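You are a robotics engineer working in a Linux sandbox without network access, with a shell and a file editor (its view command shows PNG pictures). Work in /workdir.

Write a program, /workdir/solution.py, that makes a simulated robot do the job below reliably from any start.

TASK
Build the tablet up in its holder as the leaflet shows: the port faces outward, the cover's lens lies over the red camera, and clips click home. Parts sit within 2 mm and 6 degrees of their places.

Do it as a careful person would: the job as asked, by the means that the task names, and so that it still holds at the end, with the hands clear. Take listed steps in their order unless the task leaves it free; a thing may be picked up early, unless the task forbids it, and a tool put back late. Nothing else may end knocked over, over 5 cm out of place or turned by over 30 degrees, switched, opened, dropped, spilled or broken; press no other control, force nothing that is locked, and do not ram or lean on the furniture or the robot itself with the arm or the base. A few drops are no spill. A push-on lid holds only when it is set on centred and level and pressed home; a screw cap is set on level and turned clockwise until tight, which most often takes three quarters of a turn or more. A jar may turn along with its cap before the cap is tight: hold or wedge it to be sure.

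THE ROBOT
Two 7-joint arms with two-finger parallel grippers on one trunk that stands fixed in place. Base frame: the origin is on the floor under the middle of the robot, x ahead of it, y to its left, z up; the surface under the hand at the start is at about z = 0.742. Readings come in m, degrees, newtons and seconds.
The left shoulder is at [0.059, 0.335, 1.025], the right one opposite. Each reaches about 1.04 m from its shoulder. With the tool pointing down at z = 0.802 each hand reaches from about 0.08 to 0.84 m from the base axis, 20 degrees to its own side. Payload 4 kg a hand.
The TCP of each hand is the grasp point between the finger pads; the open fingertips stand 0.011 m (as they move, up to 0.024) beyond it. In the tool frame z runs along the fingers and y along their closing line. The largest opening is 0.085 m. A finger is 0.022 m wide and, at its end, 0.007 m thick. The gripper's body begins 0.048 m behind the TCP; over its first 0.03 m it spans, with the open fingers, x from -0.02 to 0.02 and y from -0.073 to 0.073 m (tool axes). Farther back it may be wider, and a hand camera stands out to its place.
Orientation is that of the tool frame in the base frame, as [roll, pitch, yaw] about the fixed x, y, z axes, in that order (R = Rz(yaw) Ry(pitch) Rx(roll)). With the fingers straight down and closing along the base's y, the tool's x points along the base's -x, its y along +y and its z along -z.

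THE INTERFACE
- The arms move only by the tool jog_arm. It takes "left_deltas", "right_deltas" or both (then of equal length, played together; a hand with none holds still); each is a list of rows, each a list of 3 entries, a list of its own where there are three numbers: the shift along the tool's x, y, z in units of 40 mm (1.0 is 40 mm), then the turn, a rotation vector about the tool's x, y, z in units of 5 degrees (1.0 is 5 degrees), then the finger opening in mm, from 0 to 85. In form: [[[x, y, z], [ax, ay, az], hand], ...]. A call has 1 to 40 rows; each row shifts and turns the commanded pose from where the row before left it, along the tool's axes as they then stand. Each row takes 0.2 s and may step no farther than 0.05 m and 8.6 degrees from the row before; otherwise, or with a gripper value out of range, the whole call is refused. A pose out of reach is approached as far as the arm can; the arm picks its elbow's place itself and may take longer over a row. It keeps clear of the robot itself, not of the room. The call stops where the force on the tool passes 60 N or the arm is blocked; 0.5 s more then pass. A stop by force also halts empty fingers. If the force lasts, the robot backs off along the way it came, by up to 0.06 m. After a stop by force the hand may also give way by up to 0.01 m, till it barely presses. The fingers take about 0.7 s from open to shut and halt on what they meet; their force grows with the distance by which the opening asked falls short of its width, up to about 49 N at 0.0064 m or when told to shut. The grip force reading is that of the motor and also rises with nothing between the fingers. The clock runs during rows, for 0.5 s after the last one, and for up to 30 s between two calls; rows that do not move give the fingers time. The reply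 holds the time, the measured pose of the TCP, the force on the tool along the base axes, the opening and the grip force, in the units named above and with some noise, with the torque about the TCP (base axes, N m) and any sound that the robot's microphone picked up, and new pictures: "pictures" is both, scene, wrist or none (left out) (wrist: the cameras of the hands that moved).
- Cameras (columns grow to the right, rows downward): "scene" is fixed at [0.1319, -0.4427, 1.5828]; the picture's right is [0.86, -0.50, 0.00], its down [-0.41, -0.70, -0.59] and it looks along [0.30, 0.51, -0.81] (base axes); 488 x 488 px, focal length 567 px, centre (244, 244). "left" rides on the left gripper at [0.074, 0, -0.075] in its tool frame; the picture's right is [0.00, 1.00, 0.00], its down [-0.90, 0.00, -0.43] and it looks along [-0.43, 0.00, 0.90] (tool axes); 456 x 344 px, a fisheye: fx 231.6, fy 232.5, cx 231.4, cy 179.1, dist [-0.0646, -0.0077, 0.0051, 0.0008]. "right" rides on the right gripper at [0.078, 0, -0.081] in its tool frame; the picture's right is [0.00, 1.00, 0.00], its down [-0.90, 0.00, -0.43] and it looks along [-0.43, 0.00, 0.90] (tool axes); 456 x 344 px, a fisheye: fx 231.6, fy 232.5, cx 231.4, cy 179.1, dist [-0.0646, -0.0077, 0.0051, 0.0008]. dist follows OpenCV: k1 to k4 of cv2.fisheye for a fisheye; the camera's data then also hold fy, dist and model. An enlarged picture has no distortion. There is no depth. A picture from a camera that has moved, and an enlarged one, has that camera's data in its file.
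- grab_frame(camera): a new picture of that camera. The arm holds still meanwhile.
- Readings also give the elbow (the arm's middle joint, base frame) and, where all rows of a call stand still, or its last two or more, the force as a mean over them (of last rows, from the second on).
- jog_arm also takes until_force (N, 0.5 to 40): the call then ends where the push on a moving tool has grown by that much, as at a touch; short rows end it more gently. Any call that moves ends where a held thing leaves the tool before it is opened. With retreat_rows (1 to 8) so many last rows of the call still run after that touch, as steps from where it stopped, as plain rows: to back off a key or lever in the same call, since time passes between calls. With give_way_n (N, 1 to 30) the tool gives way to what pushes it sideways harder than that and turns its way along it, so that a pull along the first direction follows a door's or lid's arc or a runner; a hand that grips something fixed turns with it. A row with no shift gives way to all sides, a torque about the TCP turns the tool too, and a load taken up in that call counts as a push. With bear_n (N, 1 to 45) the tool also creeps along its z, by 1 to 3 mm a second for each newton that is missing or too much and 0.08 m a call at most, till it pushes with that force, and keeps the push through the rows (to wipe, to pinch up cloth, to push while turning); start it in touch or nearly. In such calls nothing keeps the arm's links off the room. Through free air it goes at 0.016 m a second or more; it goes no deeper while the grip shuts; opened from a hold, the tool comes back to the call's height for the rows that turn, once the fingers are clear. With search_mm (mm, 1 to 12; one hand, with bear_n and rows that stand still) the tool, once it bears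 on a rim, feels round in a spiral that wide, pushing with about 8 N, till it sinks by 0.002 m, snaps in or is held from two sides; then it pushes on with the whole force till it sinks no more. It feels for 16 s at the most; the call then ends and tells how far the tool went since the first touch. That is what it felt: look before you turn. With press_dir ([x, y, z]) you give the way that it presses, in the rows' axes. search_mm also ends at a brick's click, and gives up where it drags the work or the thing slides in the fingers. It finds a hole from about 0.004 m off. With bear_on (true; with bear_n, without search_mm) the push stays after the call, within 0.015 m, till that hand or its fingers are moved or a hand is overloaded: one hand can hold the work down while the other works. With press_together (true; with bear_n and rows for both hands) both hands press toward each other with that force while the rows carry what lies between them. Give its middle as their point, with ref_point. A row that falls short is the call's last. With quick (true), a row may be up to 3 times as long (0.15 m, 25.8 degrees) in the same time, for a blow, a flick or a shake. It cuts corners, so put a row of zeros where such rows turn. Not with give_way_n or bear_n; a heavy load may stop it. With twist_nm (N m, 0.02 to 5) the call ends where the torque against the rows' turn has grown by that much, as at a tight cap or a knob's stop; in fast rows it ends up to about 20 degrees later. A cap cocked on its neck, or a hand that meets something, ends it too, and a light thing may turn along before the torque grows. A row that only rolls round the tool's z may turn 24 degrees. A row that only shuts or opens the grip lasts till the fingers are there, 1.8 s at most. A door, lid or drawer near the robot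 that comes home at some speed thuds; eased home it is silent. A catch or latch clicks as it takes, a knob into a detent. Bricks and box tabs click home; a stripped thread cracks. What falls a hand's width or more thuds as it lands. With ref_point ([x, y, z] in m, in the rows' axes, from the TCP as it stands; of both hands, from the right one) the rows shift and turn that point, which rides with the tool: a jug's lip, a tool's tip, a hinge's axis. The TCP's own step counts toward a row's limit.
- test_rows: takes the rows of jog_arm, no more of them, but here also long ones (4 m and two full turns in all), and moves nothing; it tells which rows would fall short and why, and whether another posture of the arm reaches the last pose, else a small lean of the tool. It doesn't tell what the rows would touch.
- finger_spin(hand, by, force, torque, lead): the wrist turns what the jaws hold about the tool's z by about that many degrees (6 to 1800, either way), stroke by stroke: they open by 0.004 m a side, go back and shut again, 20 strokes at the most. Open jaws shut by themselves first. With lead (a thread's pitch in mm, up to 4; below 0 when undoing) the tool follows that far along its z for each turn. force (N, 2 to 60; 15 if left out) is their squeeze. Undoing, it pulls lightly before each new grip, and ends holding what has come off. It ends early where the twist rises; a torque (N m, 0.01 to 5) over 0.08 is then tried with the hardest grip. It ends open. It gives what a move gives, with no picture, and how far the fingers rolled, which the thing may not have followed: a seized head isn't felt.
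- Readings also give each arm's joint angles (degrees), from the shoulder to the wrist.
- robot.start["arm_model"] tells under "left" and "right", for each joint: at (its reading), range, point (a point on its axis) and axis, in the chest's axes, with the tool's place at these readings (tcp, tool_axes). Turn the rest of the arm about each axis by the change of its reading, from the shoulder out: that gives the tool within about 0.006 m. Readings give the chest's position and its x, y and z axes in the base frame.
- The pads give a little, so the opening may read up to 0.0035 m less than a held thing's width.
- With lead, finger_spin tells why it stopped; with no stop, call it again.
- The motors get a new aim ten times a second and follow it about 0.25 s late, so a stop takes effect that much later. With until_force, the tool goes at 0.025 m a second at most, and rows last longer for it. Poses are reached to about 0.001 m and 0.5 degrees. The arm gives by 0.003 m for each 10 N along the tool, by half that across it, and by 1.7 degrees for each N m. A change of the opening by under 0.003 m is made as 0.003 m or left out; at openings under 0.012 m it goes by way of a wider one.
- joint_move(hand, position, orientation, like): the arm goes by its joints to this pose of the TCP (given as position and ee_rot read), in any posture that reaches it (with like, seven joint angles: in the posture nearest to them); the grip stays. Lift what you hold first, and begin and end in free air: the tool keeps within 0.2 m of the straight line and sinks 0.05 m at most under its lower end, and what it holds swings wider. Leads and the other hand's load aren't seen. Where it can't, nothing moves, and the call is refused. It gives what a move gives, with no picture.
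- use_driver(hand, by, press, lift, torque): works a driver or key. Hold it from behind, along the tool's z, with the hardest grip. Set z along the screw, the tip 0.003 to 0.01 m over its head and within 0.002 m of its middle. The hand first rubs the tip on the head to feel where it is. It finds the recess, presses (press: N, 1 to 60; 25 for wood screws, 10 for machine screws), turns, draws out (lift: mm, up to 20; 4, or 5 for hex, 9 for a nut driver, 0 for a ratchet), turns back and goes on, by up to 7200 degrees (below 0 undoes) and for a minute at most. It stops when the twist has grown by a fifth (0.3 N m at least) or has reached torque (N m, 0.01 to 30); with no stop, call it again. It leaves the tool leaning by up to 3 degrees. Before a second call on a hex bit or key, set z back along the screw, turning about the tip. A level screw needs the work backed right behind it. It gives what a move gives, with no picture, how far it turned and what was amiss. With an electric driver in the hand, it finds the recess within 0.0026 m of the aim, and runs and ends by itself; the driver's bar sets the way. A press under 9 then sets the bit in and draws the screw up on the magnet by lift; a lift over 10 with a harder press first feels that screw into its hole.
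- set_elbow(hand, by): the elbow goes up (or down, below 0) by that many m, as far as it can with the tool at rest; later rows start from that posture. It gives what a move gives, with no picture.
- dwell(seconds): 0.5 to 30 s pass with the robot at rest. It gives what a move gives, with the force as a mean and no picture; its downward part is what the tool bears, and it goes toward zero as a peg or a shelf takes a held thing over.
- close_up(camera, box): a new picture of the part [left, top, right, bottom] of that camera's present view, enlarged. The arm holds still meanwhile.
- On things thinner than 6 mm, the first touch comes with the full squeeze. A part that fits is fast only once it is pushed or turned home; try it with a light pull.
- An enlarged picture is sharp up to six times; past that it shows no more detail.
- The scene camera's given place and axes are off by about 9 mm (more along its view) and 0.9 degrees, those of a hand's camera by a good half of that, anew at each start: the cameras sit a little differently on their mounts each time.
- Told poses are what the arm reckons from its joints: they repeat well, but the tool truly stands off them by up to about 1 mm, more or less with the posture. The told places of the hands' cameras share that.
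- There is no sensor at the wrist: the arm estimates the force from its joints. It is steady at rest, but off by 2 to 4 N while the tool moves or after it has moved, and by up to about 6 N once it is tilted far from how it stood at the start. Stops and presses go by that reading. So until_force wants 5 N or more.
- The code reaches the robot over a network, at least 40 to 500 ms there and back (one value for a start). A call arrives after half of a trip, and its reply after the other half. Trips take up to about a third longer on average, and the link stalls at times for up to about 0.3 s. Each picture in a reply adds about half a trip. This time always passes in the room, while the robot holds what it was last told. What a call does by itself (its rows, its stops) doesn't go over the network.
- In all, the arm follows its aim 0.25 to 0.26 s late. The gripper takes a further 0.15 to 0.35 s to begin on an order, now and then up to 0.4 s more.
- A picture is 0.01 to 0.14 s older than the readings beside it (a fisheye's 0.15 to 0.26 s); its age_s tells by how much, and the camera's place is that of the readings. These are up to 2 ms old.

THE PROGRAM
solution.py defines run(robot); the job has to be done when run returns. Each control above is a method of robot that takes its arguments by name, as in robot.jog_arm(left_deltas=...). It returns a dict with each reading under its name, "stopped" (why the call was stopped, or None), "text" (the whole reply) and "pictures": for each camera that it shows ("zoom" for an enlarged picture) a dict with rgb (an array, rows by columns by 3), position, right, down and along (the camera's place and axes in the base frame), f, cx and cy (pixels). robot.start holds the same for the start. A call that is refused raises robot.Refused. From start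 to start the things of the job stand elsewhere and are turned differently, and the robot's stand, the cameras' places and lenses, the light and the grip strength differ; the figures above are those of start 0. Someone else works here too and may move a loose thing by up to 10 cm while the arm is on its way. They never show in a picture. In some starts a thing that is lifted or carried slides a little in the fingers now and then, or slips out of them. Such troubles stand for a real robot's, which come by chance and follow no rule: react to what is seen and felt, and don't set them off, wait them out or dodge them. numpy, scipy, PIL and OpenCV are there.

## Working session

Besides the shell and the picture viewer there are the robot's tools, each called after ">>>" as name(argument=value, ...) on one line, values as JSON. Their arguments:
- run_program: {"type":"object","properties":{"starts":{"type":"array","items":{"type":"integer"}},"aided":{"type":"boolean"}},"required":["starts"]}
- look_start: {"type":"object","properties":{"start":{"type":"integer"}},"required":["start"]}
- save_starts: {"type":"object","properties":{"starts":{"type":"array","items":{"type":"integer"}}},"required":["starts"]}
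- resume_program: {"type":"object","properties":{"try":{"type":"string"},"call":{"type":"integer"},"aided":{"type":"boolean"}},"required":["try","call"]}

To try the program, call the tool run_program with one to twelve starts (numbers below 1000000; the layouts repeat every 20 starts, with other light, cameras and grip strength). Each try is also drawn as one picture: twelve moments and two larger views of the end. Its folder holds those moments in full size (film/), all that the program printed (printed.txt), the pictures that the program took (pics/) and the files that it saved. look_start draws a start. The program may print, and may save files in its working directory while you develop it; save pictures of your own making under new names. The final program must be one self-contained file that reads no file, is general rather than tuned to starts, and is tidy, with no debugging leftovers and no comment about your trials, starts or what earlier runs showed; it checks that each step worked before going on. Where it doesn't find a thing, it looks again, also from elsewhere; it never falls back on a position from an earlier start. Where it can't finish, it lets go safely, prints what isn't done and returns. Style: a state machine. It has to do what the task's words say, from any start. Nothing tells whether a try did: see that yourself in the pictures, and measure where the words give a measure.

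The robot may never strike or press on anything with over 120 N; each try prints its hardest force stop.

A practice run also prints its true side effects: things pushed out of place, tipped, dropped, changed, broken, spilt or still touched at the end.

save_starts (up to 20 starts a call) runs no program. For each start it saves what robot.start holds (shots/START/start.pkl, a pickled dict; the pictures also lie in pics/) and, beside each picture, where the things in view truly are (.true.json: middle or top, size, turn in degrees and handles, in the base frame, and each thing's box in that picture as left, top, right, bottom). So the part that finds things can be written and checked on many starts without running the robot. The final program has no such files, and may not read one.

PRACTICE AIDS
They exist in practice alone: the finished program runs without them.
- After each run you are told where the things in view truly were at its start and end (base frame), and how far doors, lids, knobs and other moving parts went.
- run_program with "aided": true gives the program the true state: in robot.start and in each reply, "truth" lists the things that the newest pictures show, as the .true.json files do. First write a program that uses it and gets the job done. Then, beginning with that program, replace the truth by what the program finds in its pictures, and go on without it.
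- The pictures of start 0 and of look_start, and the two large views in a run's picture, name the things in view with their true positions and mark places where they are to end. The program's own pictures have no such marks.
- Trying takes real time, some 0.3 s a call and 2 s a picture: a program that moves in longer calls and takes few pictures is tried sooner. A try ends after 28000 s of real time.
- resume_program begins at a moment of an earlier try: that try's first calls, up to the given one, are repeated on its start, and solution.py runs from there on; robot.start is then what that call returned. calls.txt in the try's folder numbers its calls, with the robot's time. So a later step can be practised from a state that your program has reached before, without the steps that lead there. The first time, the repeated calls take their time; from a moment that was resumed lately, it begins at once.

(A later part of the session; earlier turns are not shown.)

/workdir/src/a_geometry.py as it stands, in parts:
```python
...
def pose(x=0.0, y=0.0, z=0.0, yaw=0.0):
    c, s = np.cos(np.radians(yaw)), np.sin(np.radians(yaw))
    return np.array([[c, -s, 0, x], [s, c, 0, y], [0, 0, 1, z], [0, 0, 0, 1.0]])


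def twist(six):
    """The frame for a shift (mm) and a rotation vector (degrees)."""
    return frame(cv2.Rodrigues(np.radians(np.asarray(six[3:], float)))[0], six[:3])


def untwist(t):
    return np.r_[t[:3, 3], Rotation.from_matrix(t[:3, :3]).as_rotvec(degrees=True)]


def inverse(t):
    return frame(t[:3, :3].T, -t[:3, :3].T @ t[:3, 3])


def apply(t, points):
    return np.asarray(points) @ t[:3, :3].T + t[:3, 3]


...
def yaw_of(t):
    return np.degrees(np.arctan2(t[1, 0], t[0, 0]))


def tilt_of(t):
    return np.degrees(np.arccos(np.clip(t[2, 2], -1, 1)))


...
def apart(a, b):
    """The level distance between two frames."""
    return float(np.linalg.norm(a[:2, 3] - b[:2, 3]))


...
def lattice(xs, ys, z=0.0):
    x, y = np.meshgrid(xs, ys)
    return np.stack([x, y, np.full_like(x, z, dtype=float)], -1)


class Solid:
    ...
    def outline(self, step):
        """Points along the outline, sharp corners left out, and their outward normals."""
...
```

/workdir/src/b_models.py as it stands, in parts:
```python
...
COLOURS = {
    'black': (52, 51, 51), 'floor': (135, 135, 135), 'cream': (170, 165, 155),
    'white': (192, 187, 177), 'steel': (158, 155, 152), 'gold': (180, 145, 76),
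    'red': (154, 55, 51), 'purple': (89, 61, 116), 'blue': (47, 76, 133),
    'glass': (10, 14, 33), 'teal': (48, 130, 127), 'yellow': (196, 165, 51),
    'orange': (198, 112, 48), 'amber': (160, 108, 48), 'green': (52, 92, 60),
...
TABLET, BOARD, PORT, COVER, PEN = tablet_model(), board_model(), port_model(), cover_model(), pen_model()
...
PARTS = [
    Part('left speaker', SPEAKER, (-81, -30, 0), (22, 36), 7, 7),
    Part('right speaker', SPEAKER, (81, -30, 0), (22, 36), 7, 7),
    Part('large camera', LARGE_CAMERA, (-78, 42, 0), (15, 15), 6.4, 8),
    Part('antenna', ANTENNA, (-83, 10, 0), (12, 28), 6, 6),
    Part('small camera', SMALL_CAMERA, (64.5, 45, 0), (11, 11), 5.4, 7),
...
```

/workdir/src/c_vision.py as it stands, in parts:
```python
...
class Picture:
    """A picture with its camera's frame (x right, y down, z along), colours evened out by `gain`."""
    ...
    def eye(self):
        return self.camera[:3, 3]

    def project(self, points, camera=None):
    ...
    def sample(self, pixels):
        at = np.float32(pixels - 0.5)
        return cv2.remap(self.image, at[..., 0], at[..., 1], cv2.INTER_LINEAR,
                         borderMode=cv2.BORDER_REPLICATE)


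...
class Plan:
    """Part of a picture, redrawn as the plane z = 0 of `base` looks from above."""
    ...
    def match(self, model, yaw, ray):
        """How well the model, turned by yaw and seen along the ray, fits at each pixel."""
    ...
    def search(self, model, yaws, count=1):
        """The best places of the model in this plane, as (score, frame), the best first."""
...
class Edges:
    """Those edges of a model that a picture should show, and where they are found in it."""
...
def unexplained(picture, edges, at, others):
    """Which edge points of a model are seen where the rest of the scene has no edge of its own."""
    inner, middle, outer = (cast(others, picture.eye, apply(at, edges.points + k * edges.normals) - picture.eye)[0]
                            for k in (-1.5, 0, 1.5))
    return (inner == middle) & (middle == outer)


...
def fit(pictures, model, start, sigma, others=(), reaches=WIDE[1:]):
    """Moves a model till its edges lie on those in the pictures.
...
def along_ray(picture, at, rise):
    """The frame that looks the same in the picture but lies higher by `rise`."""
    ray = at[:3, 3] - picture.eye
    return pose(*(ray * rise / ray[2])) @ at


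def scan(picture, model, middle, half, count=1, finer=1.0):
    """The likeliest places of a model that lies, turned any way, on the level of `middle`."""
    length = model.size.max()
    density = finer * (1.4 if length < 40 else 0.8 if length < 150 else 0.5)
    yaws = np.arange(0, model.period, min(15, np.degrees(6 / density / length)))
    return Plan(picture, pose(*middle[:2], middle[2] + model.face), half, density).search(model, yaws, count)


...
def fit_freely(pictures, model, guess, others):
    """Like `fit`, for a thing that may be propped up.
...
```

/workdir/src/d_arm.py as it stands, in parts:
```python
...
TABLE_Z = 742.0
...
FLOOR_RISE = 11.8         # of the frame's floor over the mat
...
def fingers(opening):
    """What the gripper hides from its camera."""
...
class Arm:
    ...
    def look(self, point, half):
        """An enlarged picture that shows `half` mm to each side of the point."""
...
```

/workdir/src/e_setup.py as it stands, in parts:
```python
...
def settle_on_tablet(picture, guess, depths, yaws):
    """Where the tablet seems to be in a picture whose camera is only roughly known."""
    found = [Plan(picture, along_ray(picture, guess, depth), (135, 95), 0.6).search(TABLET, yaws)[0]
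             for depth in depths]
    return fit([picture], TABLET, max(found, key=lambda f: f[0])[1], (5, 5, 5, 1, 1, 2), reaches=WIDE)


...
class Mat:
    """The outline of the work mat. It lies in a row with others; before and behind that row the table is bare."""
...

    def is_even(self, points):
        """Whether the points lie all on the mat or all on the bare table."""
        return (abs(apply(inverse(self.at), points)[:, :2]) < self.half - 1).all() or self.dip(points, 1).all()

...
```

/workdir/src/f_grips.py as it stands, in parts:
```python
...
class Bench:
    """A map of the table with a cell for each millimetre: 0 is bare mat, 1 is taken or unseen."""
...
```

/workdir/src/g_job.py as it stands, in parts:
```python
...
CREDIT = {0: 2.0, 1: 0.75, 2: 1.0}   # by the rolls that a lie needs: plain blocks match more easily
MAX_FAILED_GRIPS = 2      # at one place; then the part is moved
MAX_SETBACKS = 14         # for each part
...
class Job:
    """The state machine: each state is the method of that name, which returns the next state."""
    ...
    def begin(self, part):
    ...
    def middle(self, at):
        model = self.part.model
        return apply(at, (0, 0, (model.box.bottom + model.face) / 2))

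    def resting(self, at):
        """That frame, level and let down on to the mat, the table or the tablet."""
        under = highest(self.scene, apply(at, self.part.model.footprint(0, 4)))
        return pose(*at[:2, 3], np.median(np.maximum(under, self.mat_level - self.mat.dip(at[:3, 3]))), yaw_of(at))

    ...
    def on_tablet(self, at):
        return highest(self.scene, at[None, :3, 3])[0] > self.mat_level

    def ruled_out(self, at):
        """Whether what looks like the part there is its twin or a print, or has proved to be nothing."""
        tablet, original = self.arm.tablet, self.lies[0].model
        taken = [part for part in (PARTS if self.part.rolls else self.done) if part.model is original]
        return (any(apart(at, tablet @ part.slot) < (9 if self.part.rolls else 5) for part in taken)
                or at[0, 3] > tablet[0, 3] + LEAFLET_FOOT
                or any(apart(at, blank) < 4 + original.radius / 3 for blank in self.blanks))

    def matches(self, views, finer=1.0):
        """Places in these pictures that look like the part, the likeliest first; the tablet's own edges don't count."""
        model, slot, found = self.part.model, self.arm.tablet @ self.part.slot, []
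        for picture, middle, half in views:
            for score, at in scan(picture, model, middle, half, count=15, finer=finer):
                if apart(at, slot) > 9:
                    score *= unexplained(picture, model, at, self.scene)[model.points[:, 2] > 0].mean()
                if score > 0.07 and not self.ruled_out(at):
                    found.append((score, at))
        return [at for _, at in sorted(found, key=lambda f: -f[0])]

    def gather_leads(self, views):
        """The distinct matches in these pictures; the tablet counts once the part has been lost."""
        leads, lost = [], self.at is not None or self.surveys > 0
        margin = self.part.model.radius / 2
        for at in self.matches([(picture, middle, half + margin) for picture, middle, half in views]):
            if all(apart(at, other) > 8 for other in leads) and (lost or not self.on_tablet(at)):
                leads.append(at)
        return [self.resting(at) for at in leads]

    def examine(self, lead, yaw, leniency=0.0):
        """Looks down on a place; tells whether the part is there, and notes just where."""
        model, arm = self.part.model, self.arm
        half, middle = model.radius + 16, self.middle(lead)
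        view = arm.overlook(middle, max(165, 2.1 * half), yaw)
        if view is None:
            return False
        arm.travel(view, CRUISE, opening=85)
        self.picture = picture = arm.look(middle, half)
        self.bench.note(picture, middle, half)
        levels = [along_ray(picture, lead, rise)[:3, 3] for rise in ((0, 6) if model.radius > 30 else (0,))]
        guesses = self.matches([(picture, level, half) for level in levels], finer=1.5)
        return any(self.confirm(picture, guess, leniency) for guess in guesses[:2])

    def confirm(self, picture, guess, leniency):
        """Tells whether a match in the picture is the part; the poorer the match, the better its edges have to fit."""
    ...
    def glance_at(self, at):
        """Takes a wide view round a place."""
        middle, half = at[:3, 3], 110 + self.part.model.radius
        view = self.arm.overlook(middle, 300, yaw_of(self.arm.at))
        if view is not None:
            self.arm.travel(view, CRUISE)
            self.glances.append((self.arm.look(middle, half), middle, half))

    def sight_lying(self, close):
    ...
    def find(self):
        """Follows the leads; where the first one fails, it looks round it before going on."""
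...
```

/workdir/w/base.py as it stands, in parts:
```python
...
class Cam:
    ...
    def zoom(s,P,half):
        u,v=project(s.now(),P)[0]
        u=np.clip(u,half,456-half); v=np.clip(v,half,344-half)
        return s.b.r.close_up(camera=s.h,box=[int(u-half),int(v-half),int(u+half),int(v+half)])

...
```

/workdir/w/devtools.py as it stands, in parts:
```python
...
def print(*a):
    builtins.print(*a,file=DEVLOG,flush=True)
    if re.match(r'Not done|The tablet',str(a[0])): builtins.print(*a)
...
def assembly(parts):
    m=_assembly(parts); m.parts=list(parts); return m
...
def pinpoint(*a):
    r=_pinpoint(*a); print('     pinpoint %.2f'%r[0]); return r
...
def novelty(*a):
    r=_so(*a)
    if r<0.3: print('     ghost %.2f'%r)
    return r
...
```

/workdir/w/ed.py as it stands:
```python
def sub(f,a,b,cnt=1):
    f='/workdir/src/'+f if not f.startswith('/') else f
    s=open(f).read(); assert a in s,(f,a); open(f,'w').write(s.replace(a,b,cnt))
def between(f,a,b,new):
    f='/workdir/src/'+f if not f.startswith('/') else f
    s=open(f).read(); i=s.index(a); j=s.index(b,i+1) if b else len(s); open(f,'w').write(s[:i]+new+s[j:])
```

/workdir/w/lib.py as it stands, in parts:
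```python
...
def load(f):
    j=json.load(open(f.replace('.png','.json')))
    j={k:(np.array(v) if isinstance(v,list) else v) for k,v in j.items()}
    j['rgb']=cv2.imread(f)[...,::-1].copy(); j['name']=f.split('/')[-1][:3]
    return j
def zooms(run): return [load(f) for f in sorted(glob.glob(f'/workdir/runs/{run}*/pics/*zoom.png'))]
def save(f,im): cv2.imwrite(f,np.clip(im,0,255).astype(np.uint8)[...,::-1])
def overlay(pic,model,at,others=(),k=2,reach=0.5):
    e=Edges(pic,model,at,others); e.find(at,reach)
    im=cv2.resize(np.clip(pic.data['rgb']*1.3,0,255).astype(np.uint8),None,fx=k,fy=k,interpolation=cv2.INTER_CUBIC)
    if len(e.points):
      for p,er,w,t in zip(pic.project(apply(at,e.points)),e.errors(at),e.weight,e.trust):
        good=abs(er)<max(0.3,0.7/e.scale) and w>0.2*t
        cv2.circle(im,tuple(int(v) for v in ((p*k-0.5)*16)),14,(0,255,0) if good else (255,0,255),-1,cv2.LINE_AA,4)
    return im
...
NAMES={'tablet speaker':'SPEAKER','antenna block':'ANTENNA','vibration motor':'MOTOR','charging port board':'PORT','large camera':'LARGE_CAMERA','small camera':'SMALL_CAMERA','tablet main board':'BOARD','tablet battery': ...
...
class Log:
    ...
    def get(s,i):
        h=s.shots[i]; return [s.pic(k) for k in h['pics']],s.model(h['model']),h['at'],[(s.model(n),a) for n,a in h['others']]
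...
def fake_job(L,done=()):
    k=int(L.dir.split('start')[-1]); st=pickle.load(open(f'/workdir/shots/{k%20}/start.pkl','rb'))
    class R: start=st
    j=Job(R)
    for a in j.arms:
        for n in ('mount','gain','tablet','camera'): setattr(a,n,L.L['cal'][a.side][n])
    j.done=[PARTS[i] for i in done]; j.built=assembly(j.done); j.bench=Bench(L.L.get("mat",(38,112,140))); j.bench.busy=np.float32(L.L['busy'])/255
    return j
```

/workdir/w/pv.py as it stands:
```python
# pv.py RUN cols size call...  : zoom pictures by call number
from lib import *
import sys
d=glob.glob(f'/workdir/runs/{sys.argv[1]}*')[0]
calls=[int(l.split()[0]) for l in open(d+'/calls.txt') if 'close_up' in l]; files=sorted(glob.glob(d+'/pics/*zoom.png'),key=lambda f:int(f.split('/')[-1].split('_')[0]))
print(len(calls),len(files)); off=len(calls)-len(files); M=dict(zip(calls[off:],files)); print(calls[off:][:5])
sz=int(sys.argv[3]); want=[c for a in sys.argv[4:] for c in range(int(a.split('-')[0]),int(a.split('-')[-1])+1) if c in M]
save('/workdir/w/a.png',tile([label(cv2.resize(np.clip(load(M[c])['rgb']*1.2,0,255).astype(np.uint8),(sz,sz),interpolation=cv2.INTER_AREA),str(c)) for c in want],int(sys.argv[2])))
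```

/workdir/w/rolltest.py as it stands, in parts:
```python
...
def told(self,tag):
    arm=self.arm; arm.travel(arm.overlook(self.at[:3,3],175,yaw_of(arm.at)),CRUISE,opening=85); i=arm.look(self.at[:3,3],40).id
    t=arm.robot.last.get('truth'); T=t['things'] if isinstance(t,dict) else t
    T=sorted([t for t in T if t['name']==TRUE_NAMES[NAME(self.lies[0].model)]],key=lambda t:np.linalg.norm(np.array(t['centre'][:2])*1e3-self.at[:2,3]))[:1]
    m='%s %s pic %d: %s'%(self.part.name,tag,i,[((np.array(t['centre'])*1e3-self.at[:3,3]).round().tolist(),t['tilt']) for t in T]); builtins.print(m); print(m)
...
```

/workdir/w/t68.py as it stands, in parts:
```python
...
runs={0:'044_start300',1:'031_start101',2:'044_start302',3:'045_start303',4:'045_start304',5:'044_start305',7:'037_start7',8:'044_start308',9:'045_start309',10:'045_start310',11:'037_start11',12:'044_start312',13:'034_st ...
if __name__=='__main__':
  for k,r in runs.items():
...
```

View /workdir/w/a.png

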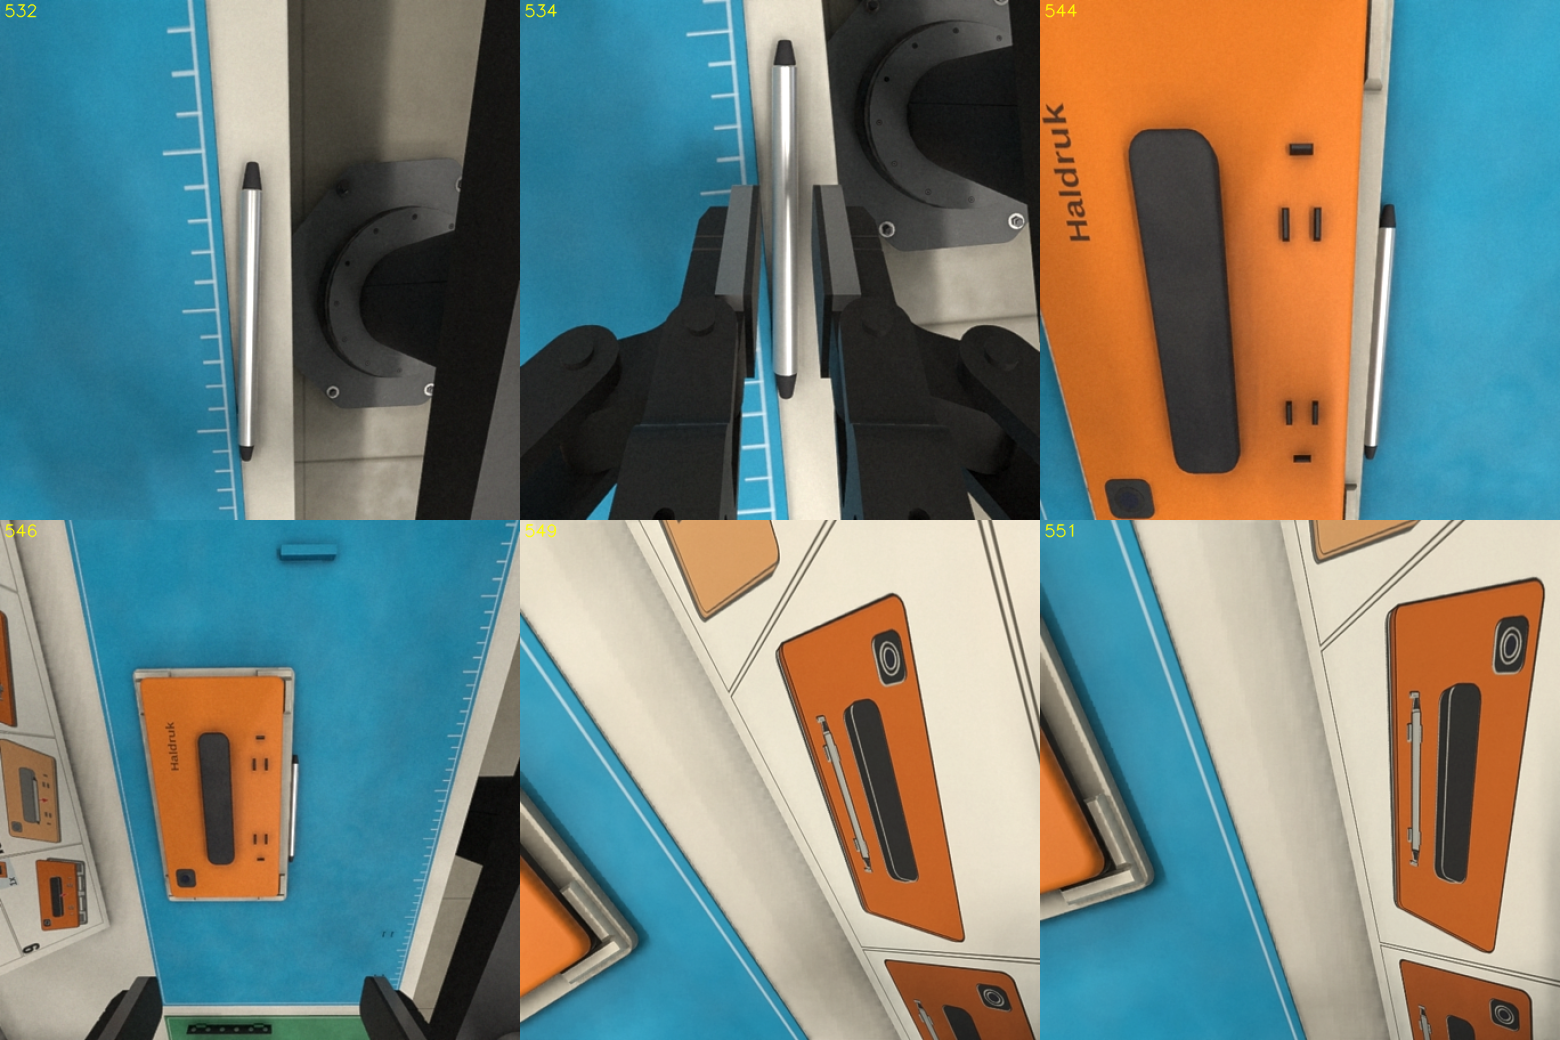

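```bash
cd /workdir/w && cat > offcal.py <<'E'
# offline job for a run without a dev log
from lib import *
import re
def run_pics(run):
    d=glob.glob(f'/workdir/runs/{run}*')[0]
    calls=[int(l.split()[0]) for l in open(d+'/calls.txt') if 'close_up' in l]; files=sorted(glob.glob(d+'/pics/*zoom.png'),key=lambda f:int(f.split('/')[-1].split('_')[0]))
    return d,dict(zip(calls[len(calls)-len(files):],files))
def offline(run):
    d,M=run_pics(run); k=int(d.split('start')[-1]); st=pickle.load(open(f'/workdir/shots/{k%20}/start.pkl','rb'))
    st=dict(st,pictures={s:load(f'{d}/pics/000_{s}.png') for s in ('left','right')})
    class R: start=st
    j=Job(R); calls=sorted(M); cache=f'/workdir/w/cal_{run}.pkl'
    return d,M,j,calls,cache
def cal_arm(arm,datas,guess):
    views,unknowns,arm.tablet=[],np.zeros(10),guess
    def solve(height,doubt):
        def residuals(x):
            tablet=guess@pose(*x[6:]); seen=[v.residuals(tablet,reach,v.picture.told@twist(x[:6])) for v in views]
            return np.concatenate([*seen,x[:6]/(8,8,15,1,1,1),[(tablet[2,3]-height)/doubt]])
        for reach in (30,3,0.6): unknowns[:]=least_squares(residuals,unknowns).x
        arm.mount,arm.tablet=twist(unknowns[:6]),guess@pose(*unknowns[6:])
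    for dd in datas:
        picture=pic(arm,dd,85)
        at,support=settle_on_tablet(picture,arm.tablet,(-5,0,5) if views else range(-30,31,6),(-1.5,0,1.5))
        if support>0.5:
            views.append(Edges(picture,TABLET,at)); views[-1].find(at,0.6); solve(guess[2,3],3)
            floor=picture.sample(picture.project(apply(at,lattice(np.arange(-50,51,5),np.arange(-45,15,5)))))
            arm.gain=arm.gain*(np.array(COLOURS['floor'])/np.median(floor,(0,1)))**(1/len(views))
    solve(755.6,0.3)
def pic(arm,data,width=85):
    p=Picture(data,arm.mount,arm.gain); p.hand=p.told@inverse(arm.camera); p.blockers=[(fingers(width),p.hand)]; return p
def job_for(run):
    d,M,j,calls,cache=offline(run)
    if os.path.exists(cache):
        for a,c in zip(j.arms,pickle.load(open(cache,'rb'))): a.mount,a.gain,a.tablet=c
    else:
        p=pic(j.arms[0],load(M[calls[0]])); middle=pose(540,0,TABLE_Z+FLOOR_RISE)
        _,rough=Plan(p,middle,250,0.35).search(TABLET,range(0,360,4))[0]
        at,s=settle_on_tablet(p,rough,range(-30,31,6),(-3,-1.5,0,1.5,3)); g=pose(*at[:2,3],middle[2,3],yaw_of(at))
        cal_arm(j.arms[0],[load(M[c]) for c in calls[1:8]],g); cal_arm(j.arms[1],[load(M[c]) for c in calls[8:15]],j.arms[0].tablet)
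        pickle.dump([(a.mount,a.gain,a.tablet) for a in j.arms],open(cache,'wb'))
    def P(c,side,width=85): return pic(j.arms[side],load(M[c]),width)
    P.calls=calls; P.M=M
    return j,P
if __name__=='__main__':
    j,P=job_for('057_start406')
    for a in j.arms: print(a.tablet[:3,3],yaw_of(a.tablet),untwist(a.mount),a.gain)
    for c in (532,544,546,549,551): print(c,P(c,1).hand[:3,3],P(c,1).data.keys())
E
python3 offcal.py; cat ../runs/057_start406/pics/006_zoom.json | head -c 600
```

```text
[519.28 -59.34 753.9 ] -89.8254624768622 [-0.82 -3.97 -2.37  0.74 -0.18 -0.05] [0.94 0.94 0.97]
[519.99 -59.41 754.45] -89.89368283188995 [-2.12 -1.92 -5.81 -0.1   0.44 -0.2 ] [0.88 0.88 0.91]
532 [204.95  57.05 810.08] dict_keys(['position', 'right', 'down', 'along', 'f', 'cx', 'cy', 'age_s', 'rgb', 'name'])
544 [418.04   6.21 834.3 ] dict_keys(['position', 'right', 'down', 'along', 'f', 'cx', 'cy', 'age_s', 'rgb', 'name'])
546 [418.39  -2.95 964.71] dict_keys(['position', 'right', 'down', 'along', 'f', 'cx', 'cy', 'age_s', 'rgb', 'name'])
549 [ 687.82 -256.62  806.86] dict_keys(['position', 'right', 'down', 'along', 'f', 'cx', 'cy', 'age_s', 'rgb', 'name'])
551 [ 695.65 -253.88  806.77] dict_keys(['position', 'right', 'down', 'along', 'f', 'cx', 'cy', 'age_s', 'rgb', 'name'])
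{"position": [0.4618, 0.0002, 1.1258], "right": [0.0012, 1.0, -0.0013], "down": [0.9023, -0.0005, 0.4311], "along": [0.4311, -0.0017, -0.9023], "f": 208.6, "cx": 229.0, "cy": 313.7, "age_s": 0.247}
```

```bash
cd /workdir/w && cat > t70.py <<'E'
from offcal import *
j,P=job_for('057_start406')
j.done=PARTS[:-1]; j.built=assembly(j.done); j.begin(PARTS[-1]); j.bench=Bench((38,112,140))
for c in (544,546):
  for s in (0,1):
    p=P(c,s); print(c,s,yaw_of(p.hand),fit([p],j.built,j.arms[s].tablet,(1,1,.1,.05,.05,.2))[1])
s=0
j.arm=j.arms[s]
true=pose(443,-50,j.mat_level,90)
print(j.mat_level)
for c,mid,half,finer in ((544,(455,-50,j.mat_level+3),72,1.5),(544,(455,-50,j.mat_level+12),72,1.5),(546,(455,-50,j.mat_level),190,1)):
    p=P(c,s); print('pic',c,mid)
    for sc,at in scan(p,PEN,np.array(mid,float),half,count=6,finer=finer):
        u=unexplained(p,PEN,at,j.scene)[PEN.points[:,2]>0].mean()
        print('  %.3f u=%.2f'%(sc,u),at[:3,3],'%.1f'%yaw_of(at))
p=P(544,s)
sc,at=pinpoint(p,PEN,true); print(sc,at[:3,3],yaw_of(at))
seen,q=fit_freely([p],PEN,at,j.scene); print(q,seen[:3,3],yaw_of(seen),tilt_of(seen),'nov',novelty(p,PEN,seen,j.scene))
im=overlay(p,PEN,seen,j.scene,k=2); save('a.png',im)
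E
python3 t70.py
```

```text
544 0 89.7373061296505 0.5779685264663804
544 1 89.89784734713153 0.354212700547603
546 0 89.68103769978472 0.8601816083881001
546 1 89.8411253668619 0.37762623476909185
742.0964882000637
pic 544 (455, -50, np.float64(745.0964882000637))
  0.345 u=0.79 [443.33 -49.17 745.1 ] 90.4
  0.122 u=0.78 [443.33 -28.33 745.1 ] 80.1
  0.115 u=0.75 [452.5  -49.17 745.1 ] 100.7
  0.110 u=0.79 [457.5  -48.33 745.1 ] 105.9
  0.093 u=0.84 [439.17 -27.5  745.1 ] 74.9
  0.086 u=0.96 [439.17 -50.   745.1 ] 85.2
pic 544 (455, -50, np.float64(754.0964882000637))
  0.117 u=0.77 [460.83 -50.   754.1 ] 72.3
  0.096 u=0.75 [454.17 -52.5  754.1 ] 100.7
  0.090 u=0.94 [442.5  -53.33 754.1 ] 87.8
  0.083 u=0.37 [452.5  -29.17 754.1 ] 90.4
  0.080 u=0.80 [456.67 -48.33 754.1 ] 77.5
  0.073 u=0.82 [444.17 -37.5  754.1 ] 80.1
pic 546 (455, -50, np.float64(742.0964882000637))
  0.222 u=0.80 [442.5  -48.75 742.1 ] 89.1
  0.159 u=0.54 [ 452.5  -118.75  742.1 ] 93.0
  0.123 u=1.00 [ 276.25 -182.5   742.1 ] 100.7
  0.120 u=1.00 [ 276.25 -153.75  742.1 ] 100.7
  0.119 u=1.00 [ 277.5 -162.5  742.1] 100.7
  0.116 u=1.00 [ 276.25 -123.75  742.1 ] 100.7
0.3863721489906311 [443.   -48.61 742.1 ] 90.0
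0.7166782972784368 [442.49 -48.85 742.03] 90.07111564590271 0.473423773005019 nov 0.5450104675505931
```

```bash
cd /workdir/w && cat > t71.py <<'E'
from lib import *
for k in range(20):
    T={}
    for c in ('scene','left','right'):
        for t in json.load(open(f'/workdir/shots/{k}/pics/000_{c}.true.json'))['things']: T[(t['name'],tuple(t['centre']))]=t
    tab=[t for t in T.values() if 'frame' in t['name'] or 'holder' in t['name']]
    if k==0: print(sorted({t['name'] for t in T.values()}))
    x0=tab[0]['centre'][0]*1e3
    parts=[(t['centre'][0]*1e3-x0,t['name']) for t in T.values() if t['name'] in NAMES]
    print(k,round(x0),'max',[(round(a),b) for a,b in sorted(parts)[-2:]],[(t['name'],round(t['centre'][0]*1e3-x0),round(t['centre'][1]*1e3),t.get('size'),t.get('yaw')) for t in T.values() if 'leaf' in t['name'] or 'sheet' in t['name']])
E
python3 t71.py
```

```text
['antenna block', 'battery bridge', 'card reader', 'charging port board', 'large camera', 'modem module', 'shield can', 'small camera', 'tablet back cover', 'tablet battery', 'tablet main board', 'tablet speaker', 'vibration motor']Traceback (most recent call last):
  File "/workdir/w/t71.py", line 8, in <module>
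    x0=tab[0]['centre'][0]*1e3
       ~~~^^^
IndexError: list index out of range
```

```bash
cd /workdir/w && python3 pv.py 057_start406 6 260 553-660 && tail -3 ../runs/057_start406/calls.txt
```

```text
175 175
[4, 6, 8, 10, 12]
708 1962.9 s close_up
709 1968.8 s jog_arm
710 1973.1 s jog_arm
```

View /workdir/w/a.png

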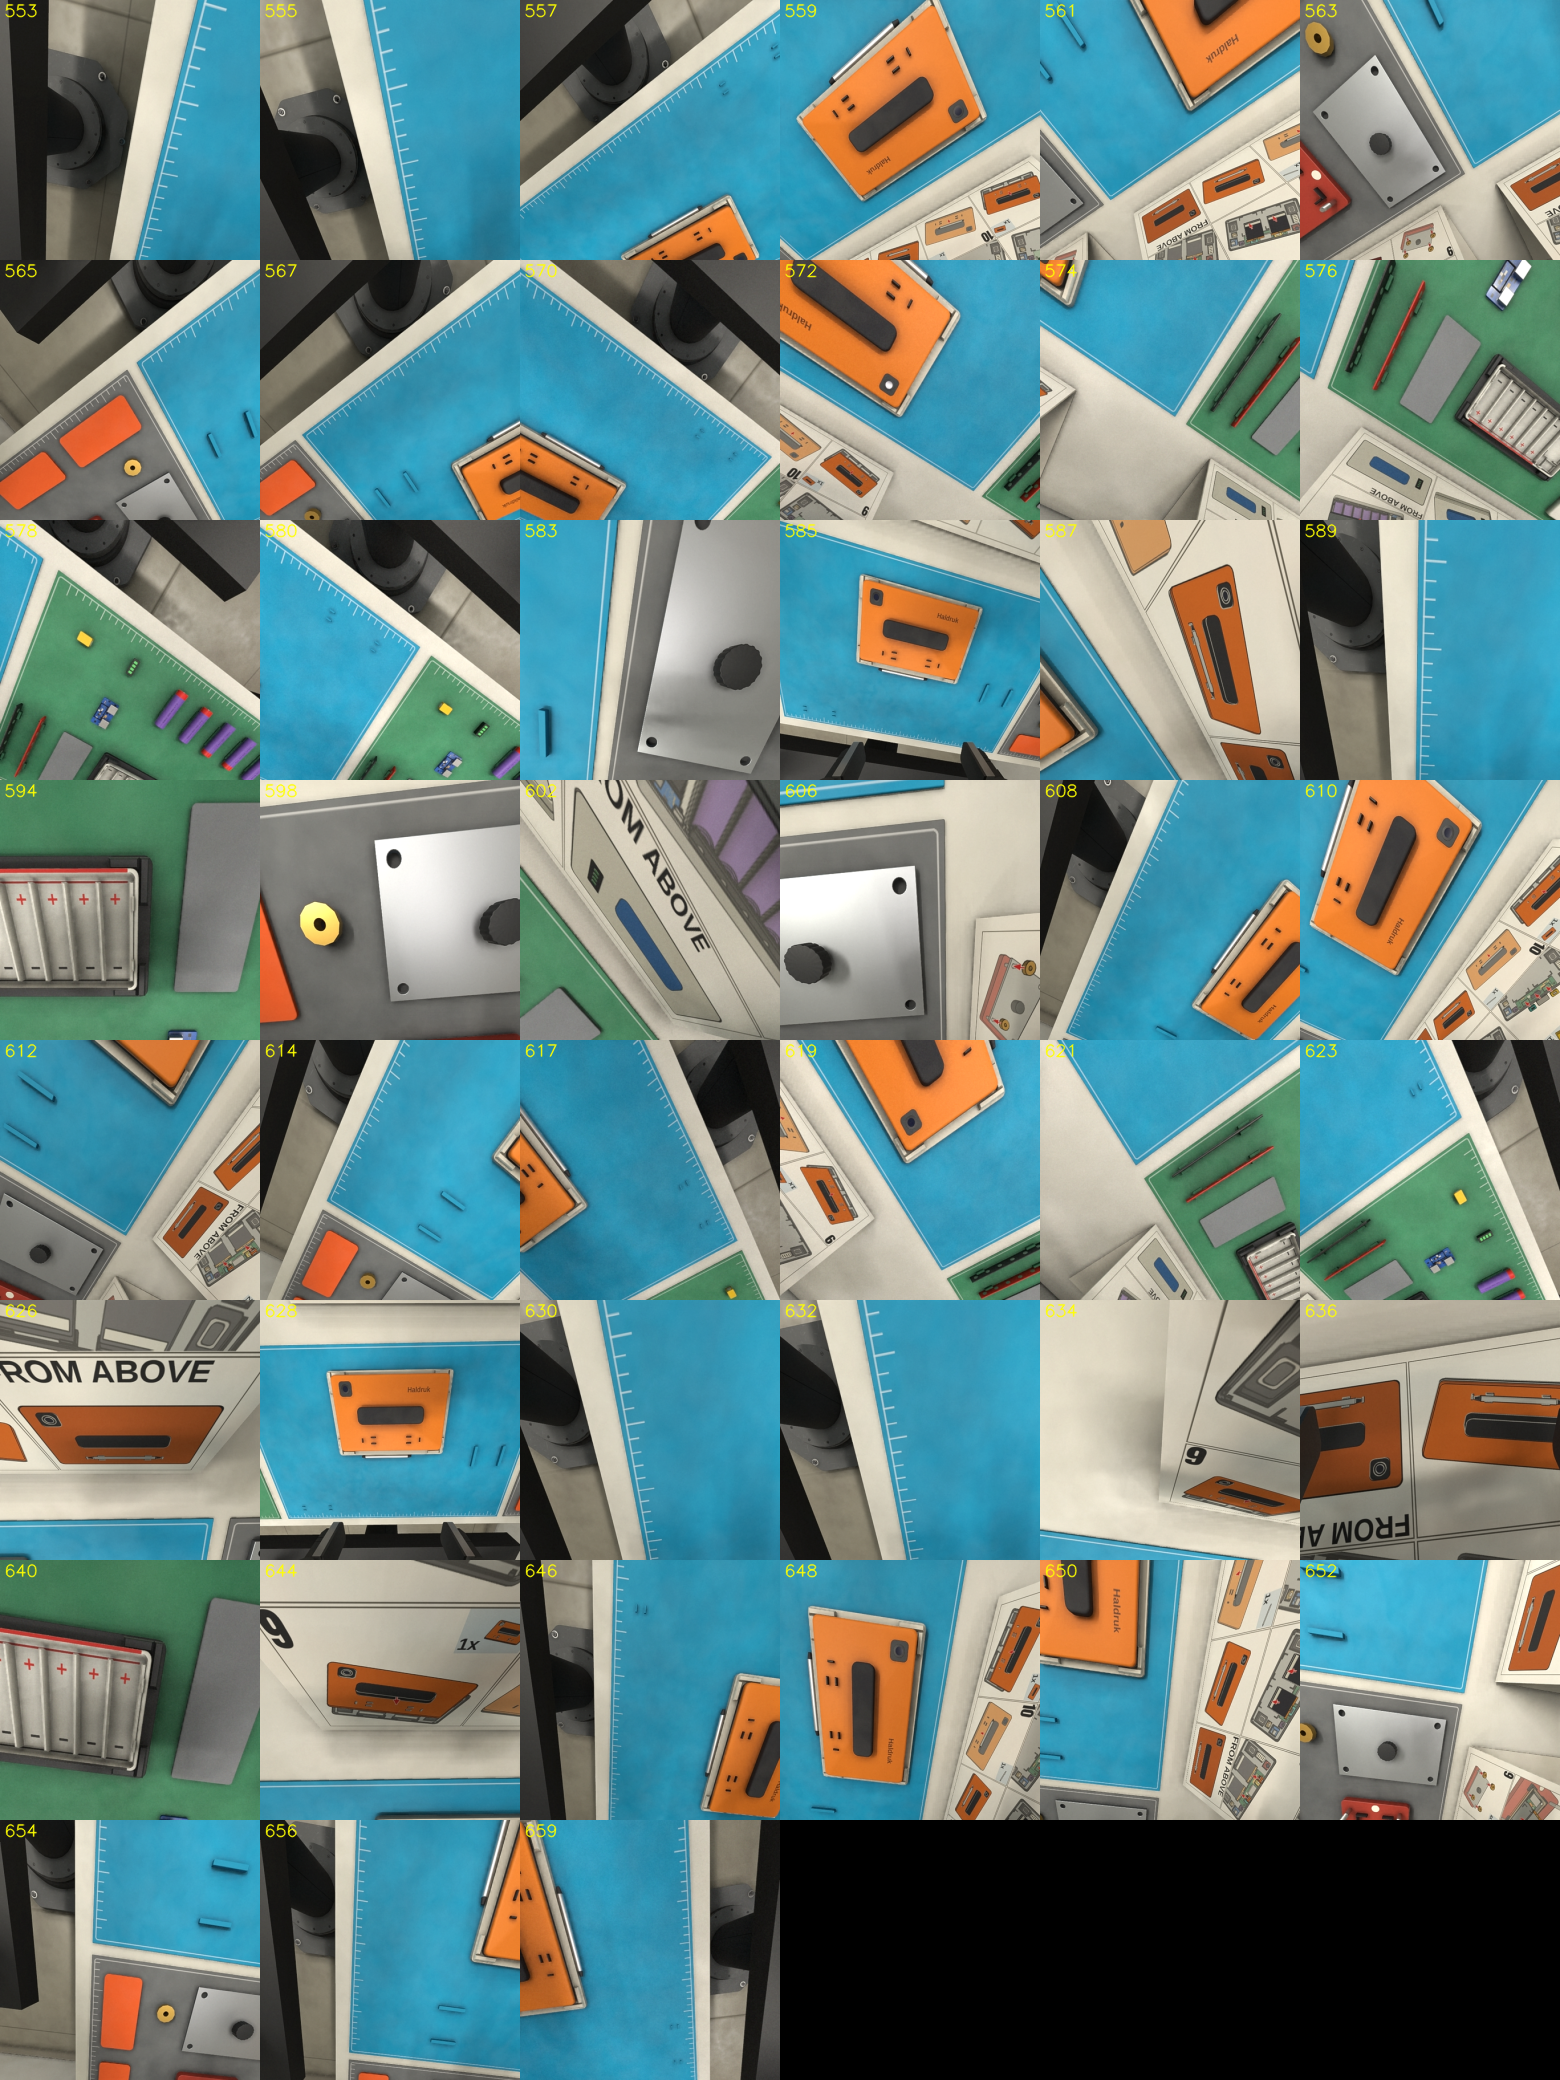

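```bash
cd /workdir/w && sed -i 's/solve(755.6,0.3)/solve(753.8,0.05)/' offcal.py && rm cal_057_start406.pkl && cat > t70.py <<'E'
from offcal import *
j,P=job_for('057_start406')
j.done=PARTS[:-1]; j.built=assembly(j.done); j.begin(PARTS[-1]); j.bench=Bench((38,112,140))
j.arm=j.arms[0]
p=P(544,0)
# the point looked at: the picture's centre on the tablet's level
for lead in [pose(x,y,j.mat_level,90) for x in (448,455,465) for y in (-50,-40)]:
    lead=j.resting(lead); j.blanks=[]
    levels=[along_ray(p,lead,r)[:3,3] for r in (0,6)]
    g=j.matches([(p,l,PEN.radius+16) for l in levels],finer=1.5)
    print(lead[:3,3],[(a[:3,3].round(),round(yaw_of(a))) for a in g[:2]],[j.confirm(p,x,0) for x in g[:2]],[b[:3,3] for b in j.blanks])
j.blanks=[]; j.at=lead
for c in [c for c in P.calls if 645<c<712]:
    q=[fit([P(c,s)],j.built,j.arms[s].tablet,(1,1,.1,.05,.05,.2))[1] for s in (0,1)]; s=int(np.argmax(q)); p=P(c,s)
    r=scan(p,PEN,np.array([450,-50,j.mat_level]),60,count=1)[0]
    print(c,s,'%.2f'%max(q),'%.2f'%r[0],r[1][:3,3],'%.2f'%unexplained(p,PEN,r[1],j.scene)[PEN.points[:,2]>0].mean())
E
python3 t70.py
```

```text
Traceback (most recent call last):
  File "/workdir/w/t70.py", line 8, in <module>
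    lead=j.resting(lead); j.blanks=[]
  File "/workdir/src/g_job.py", line 116, in resting
    return pose(*at[:2, 3], np.median(np.maximum(under, self.mat_level - self.mat.dip(at[:3, 3]))), yaw_of(at))
                                                                         ^^^^^^^^^^^^
AttributeError: 'NoneType' object has no attribute 'dip'
```

```bash
cd /workdir/w && cat >> offcal.py <<'E'
def with_mat(j,P):
    c=P.calls[15:25]; j.arm=j.arms[1]; p=P(c[0],1)
    points,normals=TABLET.box.outline(3); around=apply(j.arm.tablet,np.c_[points+20*normals,np.full(len(points),-FLOOR_RISE)])
    j.bench=Bench(np.median(p.sample(p.project(around[None])),(0,1)))
    j.mat=Mat(j.bench.colour,[P(k,1 if i<4 else 0) for i,k in enumerate(c[1:9])],j.arm.tablet); j.bench.busy[:]=0
E
sed -i 's/; j.bench=Bench((38,112,140))/; with_mat(j,P); print(j.mat.at[:3,3],j.mat.half)/' t70.py; python3 t70.py
```

```text
[451.51 -59.53 742.  ] [288.5 177. ]
[448.   -50.   750.76] [(array([443., -54., 757.]), 88), (array([444., -31., 751.]), 80)] [False, False] []
[448.   -40.   750.76] [(array([443., -54., 757.]), 88), (array([460., -50., 751.]), 72)] [False, False] []
[455.   -50.   750.76] [(array([444., -31., 751.]), 80), (array([461., -50., 751.]), 72)] [False, False] []
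[455.   -40.   750.76] [(array([444., -51., 751.]), 90), (array([443., -54., 757.]), 88)] [True, False] []
[465.   -50.   764.56] [(array([451., -48., 765.]), 85), (array([463., -48., 765.]), 72)] [False, False] []
[465.   -40.   764.56] [(array([451., -48., 765.]), 85), (array([463., -48., 765.]), 72)] [False, False] []
646 1 0.70 0.19 [443.75 -50.   741.96] 0.71
648 1 0.66 0.18 [442.5  -48.75 741.96] 0.79
650 1 0.60 0.01 [493.75 -52.5  741.96] 0.83
652 0 0.00 0.00 [ 390.   -110.    741.96] 0.99
654 0 0.00 0.00 [ 390.   -110.    741.96] 0.99
656 1 0.59 0.19 [452.5  -50.   741.96] 0.70
659 0 0.62 0.21 [442.5  -50.   741.96] 0.59
661 0 0.69 0.18 [441.25 -50.   741.96] 0.79
663 0 0.00 0.00 [ 390.   -110.    741.96] 0.99
665 0 0.00 0.00 [ 390.   -110.    741.96] 0.99
667 0 0.00 0.00 [ 390.   -110.    741.96] 0.99
669 1 0.83 0.00 [ 390.   -110.    741.96] 0.99
672 0 0.00 0.00 [ 390.   -110.    741.96] 0.99
674 1 0.87 0.12 [442.5  -48.75 741.96] 0.79
676 0 0.00 0.00 [ 390.   -110.    741.96] 0.97
678 1 0.69 0.00 [ 390.   -110.    741.96] 0.97
680 0 0.00 0.00 [ 390.   -110.    741.96] 1.00
684 0 0.00 0.00 [ 390.   -110.    741.96] 0.99
686 0 0.00 0.00 [ 390.   -110.    741.96] 0.97
691 1 0.82 0.20 [443.75 -48.75 741.96] 0.72
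694 0 0.00 0.00 [ 390.   -110.    741.96] 0.99
696 0 0.87 0.14 [441.25 -48.75 741.96] 0.91
698 0 0.65 0.00 [ 390.   -110.    741.96] 0.99
702 0 0.00 0.00 [ 390.   -110.    741.96] 0.97
704 0 0.00 0.00 [ 390.   -110.    741.96] 0.99
708 0 0.00 0.00 [ 390.   -110.    741.96] 0.96
```

```bash
cd /workdir/w && cat > t72.py <<'E'
from offcal import *
j,P=job_for('057_start406')
j.done=PARTS[:-1]; j.built=assembly(j.done); j.begin(PARTS[-1]); with_mat(j,P)
def centre(p):
    r=p.camera[:3,:3]@np.array([(p.image.shape[1]/2-p.data['cx'])/p.data['f'],(p.image.shape[0]/2-p.data['cy'])/p.data['f'],1]); return p.eye+r*(742-p.eye[2])/r[2]
for group in ([(546,0)],[(c,0 if c<568 else 1) for c in P.calls if 556<c<581]):
  out=[]; t=time.time()
  for c,s in group:
    j.arm=j.arms[s]; p=P(c,s); 
    for sc,at in scan(p,PEN,centre(p),178 if len(group)>1 else 194,count=15):
        sc*=unexplained(p,PEN,at,j.scene)[PEN.points[:,2]>0].mean()
        if sc>0.07 and not j.ruled_out(at): out.append((sc,c,s,at))
  print(len(out),time.time()-t)
  for sc,c,s,at in sorted(out,key=lambda o:-o[0])[:25]:
    j.arm=j.arms[s]; p=P(c,s); t=time.time(); s2,a2=pinpoint(p,PEN,at); a3,q=fit([p],PEN,a2,(3,3,.1,.4,.4,5),j.scene); n=novelty(p,PEN,a3,j.scene)
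    print(c,'%.2f pin %.2f q %.2f nov %.2f'%(sc,s2,q,n),at[:2,3].round(),round(yaw_of(at)),'TRUE'*int(apart(at,pose(443,-49))<5),'%.1fs'%(time.time()-t))
E
python3 t72.py
```

```text
5 1.594203233718872
546 0.17 pin 0.36 q 0.92 nov 0.72 [443. -49.] 89 TRUE 0.2s
546 0.08 pin 0.15 q 0.37 nov 0.24 [442.   0.] 77  0.2s
546 0.08 pin 0.14 q 0.78 nov 0.47 [437. -49.] 97  0.2s
546 0.08 pin 0.12 q 0.80 nov 0.61 [454. -50.] 77  0.2s
546 0.07 pin 0.12 q 0.82 nov 0.63 [457. -46.] 108  0.2s
172 12.017258167266846
565 0.33 pin 0.28 q 0.19 nov 0.20 [ 440. -435.] 93  0.1s
565 0.32 pin 0.31 q 0.32 nov 0.32 [ 440. -450.] 85  0.1s
563 0.30 pin 0.24 q 0.15 nov 0.15 [ 499. -387.] 12  0.1s
563 0.30 pin 0.24 q 0.33 nov 0.33 [ 596. -434.] 85  0.1s
563 0.29 pin 0.29 q 0.68 nov 0.68 [ 674. -281.] 89  0.1s
576 0.28 pin 0.29 q 0.19 nov 0.19 [510. 445.] 4  0.1s
563 0.28 pin 0.25 q 0.24 nov 0.25 [ 541. -386.] 167  0.1s
563 0.28 pin 0.22 q 0.18 nov 0.18 [ 439. -436.] 101  0.1s
563 0.28 pin 0.23 q 0.14 nov 0.15 [ 444. -449.] 85  0.1s
565 0.28 pin 0.22 q 0.21 nov 0.21 [ 435. -435.] 101  0.1s
563 0.28 pin 0.23 q 0.18 nov 0.19 [ 444. -434.] 93  0.1s
563 0.27 pin 0.26 q 0.42 nov 0.42 [ 596. -449.] 93  0.1s
563 0.27 pin 0.23 q 0.44 nov 0.45 [ 601. -448.] 101  0.1s
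561 0.27 pin 0.24 q 0.33 nov 0.34 [ 711. -225.] 170  0.1s
563 0.27 pin 0.24 q 0.19 nov 0.19 [ 500. -391.] 8  0.1s
565 0.26 pin 0.25 q 0.29 nov 0.29 [ 434. -449.] 77  0.1s
563 0.26 pin 0.18 q 0.36 nov 0.34 [ 666. -282.] 101  0.1s
563 0.26 pin 0.21 q 0.21 nov 0.21 [ 438. -447.] 77  0.1s
576 0.26 pin 0.29 q 0.18 nov 0.20 [514. 447.] 0  0.1s
563 0.25 pin 0.21 q 0.31 nov 0.31 [ 611. -446.] 112  0.1s
563 0.25 pin 0.23 q 0.29 nov 0.32 [ 601. -436.] 77  0.1s
563 0.25 pin 0.21 q 0.26 nov 0.27 [ 499. -496.] 170  0.1s
576 0.24 pin 0.16 q 0.27 nov 0.25 [517. 459.] 23  0.1s
565 0.24 pin 0.23 q 0.29 nov 0.29 [ 430. -448.] 74  0.1s
576 0.24 pin 0.28 q 0.18 nov 0.20 [518. 445.] 178  0.1s
```

```bash
cd /workdir/w && cat ed.py && cat > e60.py <<'E'
from ed import *
G='g_job'
between(G,'    def matches(self','    def examine(','''    def matches(self, views, finer=1.0):
        """Places that look like the part, as (score, frame, picture); the tablet's own edges don't count."""
        model, slot, found = self.part.model, self.arm.tablet @ self.part.slot, []
        for picture, middle, half in views:
            for score, at in scan(picture, model, middle, half, count=15, finer=finer):
                if apart(at, slot) > 9:
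                    score *= unexplained(picture, model, at, self.scene)[model.points[:, 2] > 0].mean()
                if score > 0.07 and not self.ruled_out(at):
                    found.append((score * (1 if self.mat.bears(at) else OFF_THE_MAT), at, picture))
        return sorted(found, key=lambda match: -match[0])

    def gather_leads(self, views):
        """The distinct matches in these pictures, the likeliest first; the tablet counts once the part was lost."""
        model, leads, lost = self.part.model, [], self.at is not None or self.surveys > 0
        for score, at, picture in self.matches([(p, middle, half + model.radius / 2) for p, middle, half in views]):
            if len(leads) < 40 and all(apart(at, other) > 8 for _, other in leads) and (lost or not self.on_tablet(at)):
                if self.surveys:
                    guess = pinpoint(picture, model, at)[1]
                    score *= 0.2 + fit([picture], model, guess, (3, 3, 0.1, 0.4, 0.4, 5), self.scene)[1]
                leads.append((score, at))
        return [self.resting(at) for _, at in sorted(leads, key=lambda lead: -lead[0])]

''')
sub(G,'for guess in guesses[:2])','for _, guess, _ in guesses[:2])')
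sub(G,'''        """Takes a wide view round a place."""''','''        """Takes a wide view round a place, to be searched on its level and on the mat's."""''')
sub(G,'''            self.glances.append((self.arm.look(middle, half), middle, half))
''','''            picture, height = self.arm.look(middle, half), middle[2] - self.mat_level
            self.glances += [(picture, middle - (0, 0, drop), half) for drop in (0, height)[:1 + (height > 4)]]
''')
sub(G,'''MAX_FAILED_GRIPS =''','''OFF_THE_MAT = 0.6         # how much a match counts there
MAX_FAILED_GRIPS =''')
sub('e_setup','''    def is_even(''','''    def bears(self, at):
        return (abs(apply(inverse(self.at), at[:3, 3])[:2]) < self.half).all()

    def is_even(''')
E
python3 e60.py; grep -n "def touch" -A14 ../src/g_job.py | head -5
```

```text
def sub(f,a,b,cnt=1):
    f='/workdir/src/'+f if not f.startswith('/') else f
    s=open(f).read(); assert a in s,(f,a); open(f,'w').write(s.replace(a,b,cnt))
def between(f,a,b,new):
    f='/workdir/src/'+f if not f.startswith('/') else f
    s=open(f).read(); i=s.index(a); j=s.index(b,i+1) if b else len(s); open(f,'w').write(s[:i]+new+s[j:])
294:    def touch(self, point, yaw, leeway=7.0):
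295-        """Lets shut fingers, square to yaw, down on to a point; gives how far above it they rest, or None."""
296-        for arm in sorted(self.arms, key=lambda a: a is not self.arm):
297-            poses = [pose(*point[:2], point[2] + tip_depth(0), yaw + turn) for turn in range(0, 360, 90)]
298-            top = min(filter(arm.reaches, poses), key=lambda at: abs(arm.wind(at) - arm.wind(arm.at)), default=None)Traceback (most recent call last):
  File "/workdir/w/e60.py", line 3, in <module>
    between(G,'    def matches(self','    def examine(','''    def matches(self, views, finer=1.0):
    ~~~~~~~^^^^^^^^^^^^^^^^^^^^^^^^^^^^^^^^^^^^^^^^^^^^^^^^^^^^^^^^^^^^^^^^^^^^^^^^^^^^^^^^^^^^^^^^
            """Places that look like the part, as (score, frame, picture); the tablet's own edges don't count."""
            ^^^^^^^^^^^^^^^^^^^^^^^^^^^^^^^^^^^^^^^^^^^^^^^^^^^^^^^^^^^^^^^^^^^^^^^^^^^^^^^^^^^^^^^^^^^^^^^^^^^^^
    ...<19 lines>...
    
    
    ''')
    ^^^^
  File "/workdir/w/ed.py", line 6, in between
    s=open(f).read(); i=s.index(a); j=s.index(b,i+1) if b else len(s); open(f,'w').write(s[:i]+new+s[j:])
      ~~~~^^^
FileNotFoundError: [Errno 2] No such file or directory: '/workdir/src/g_job'
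```

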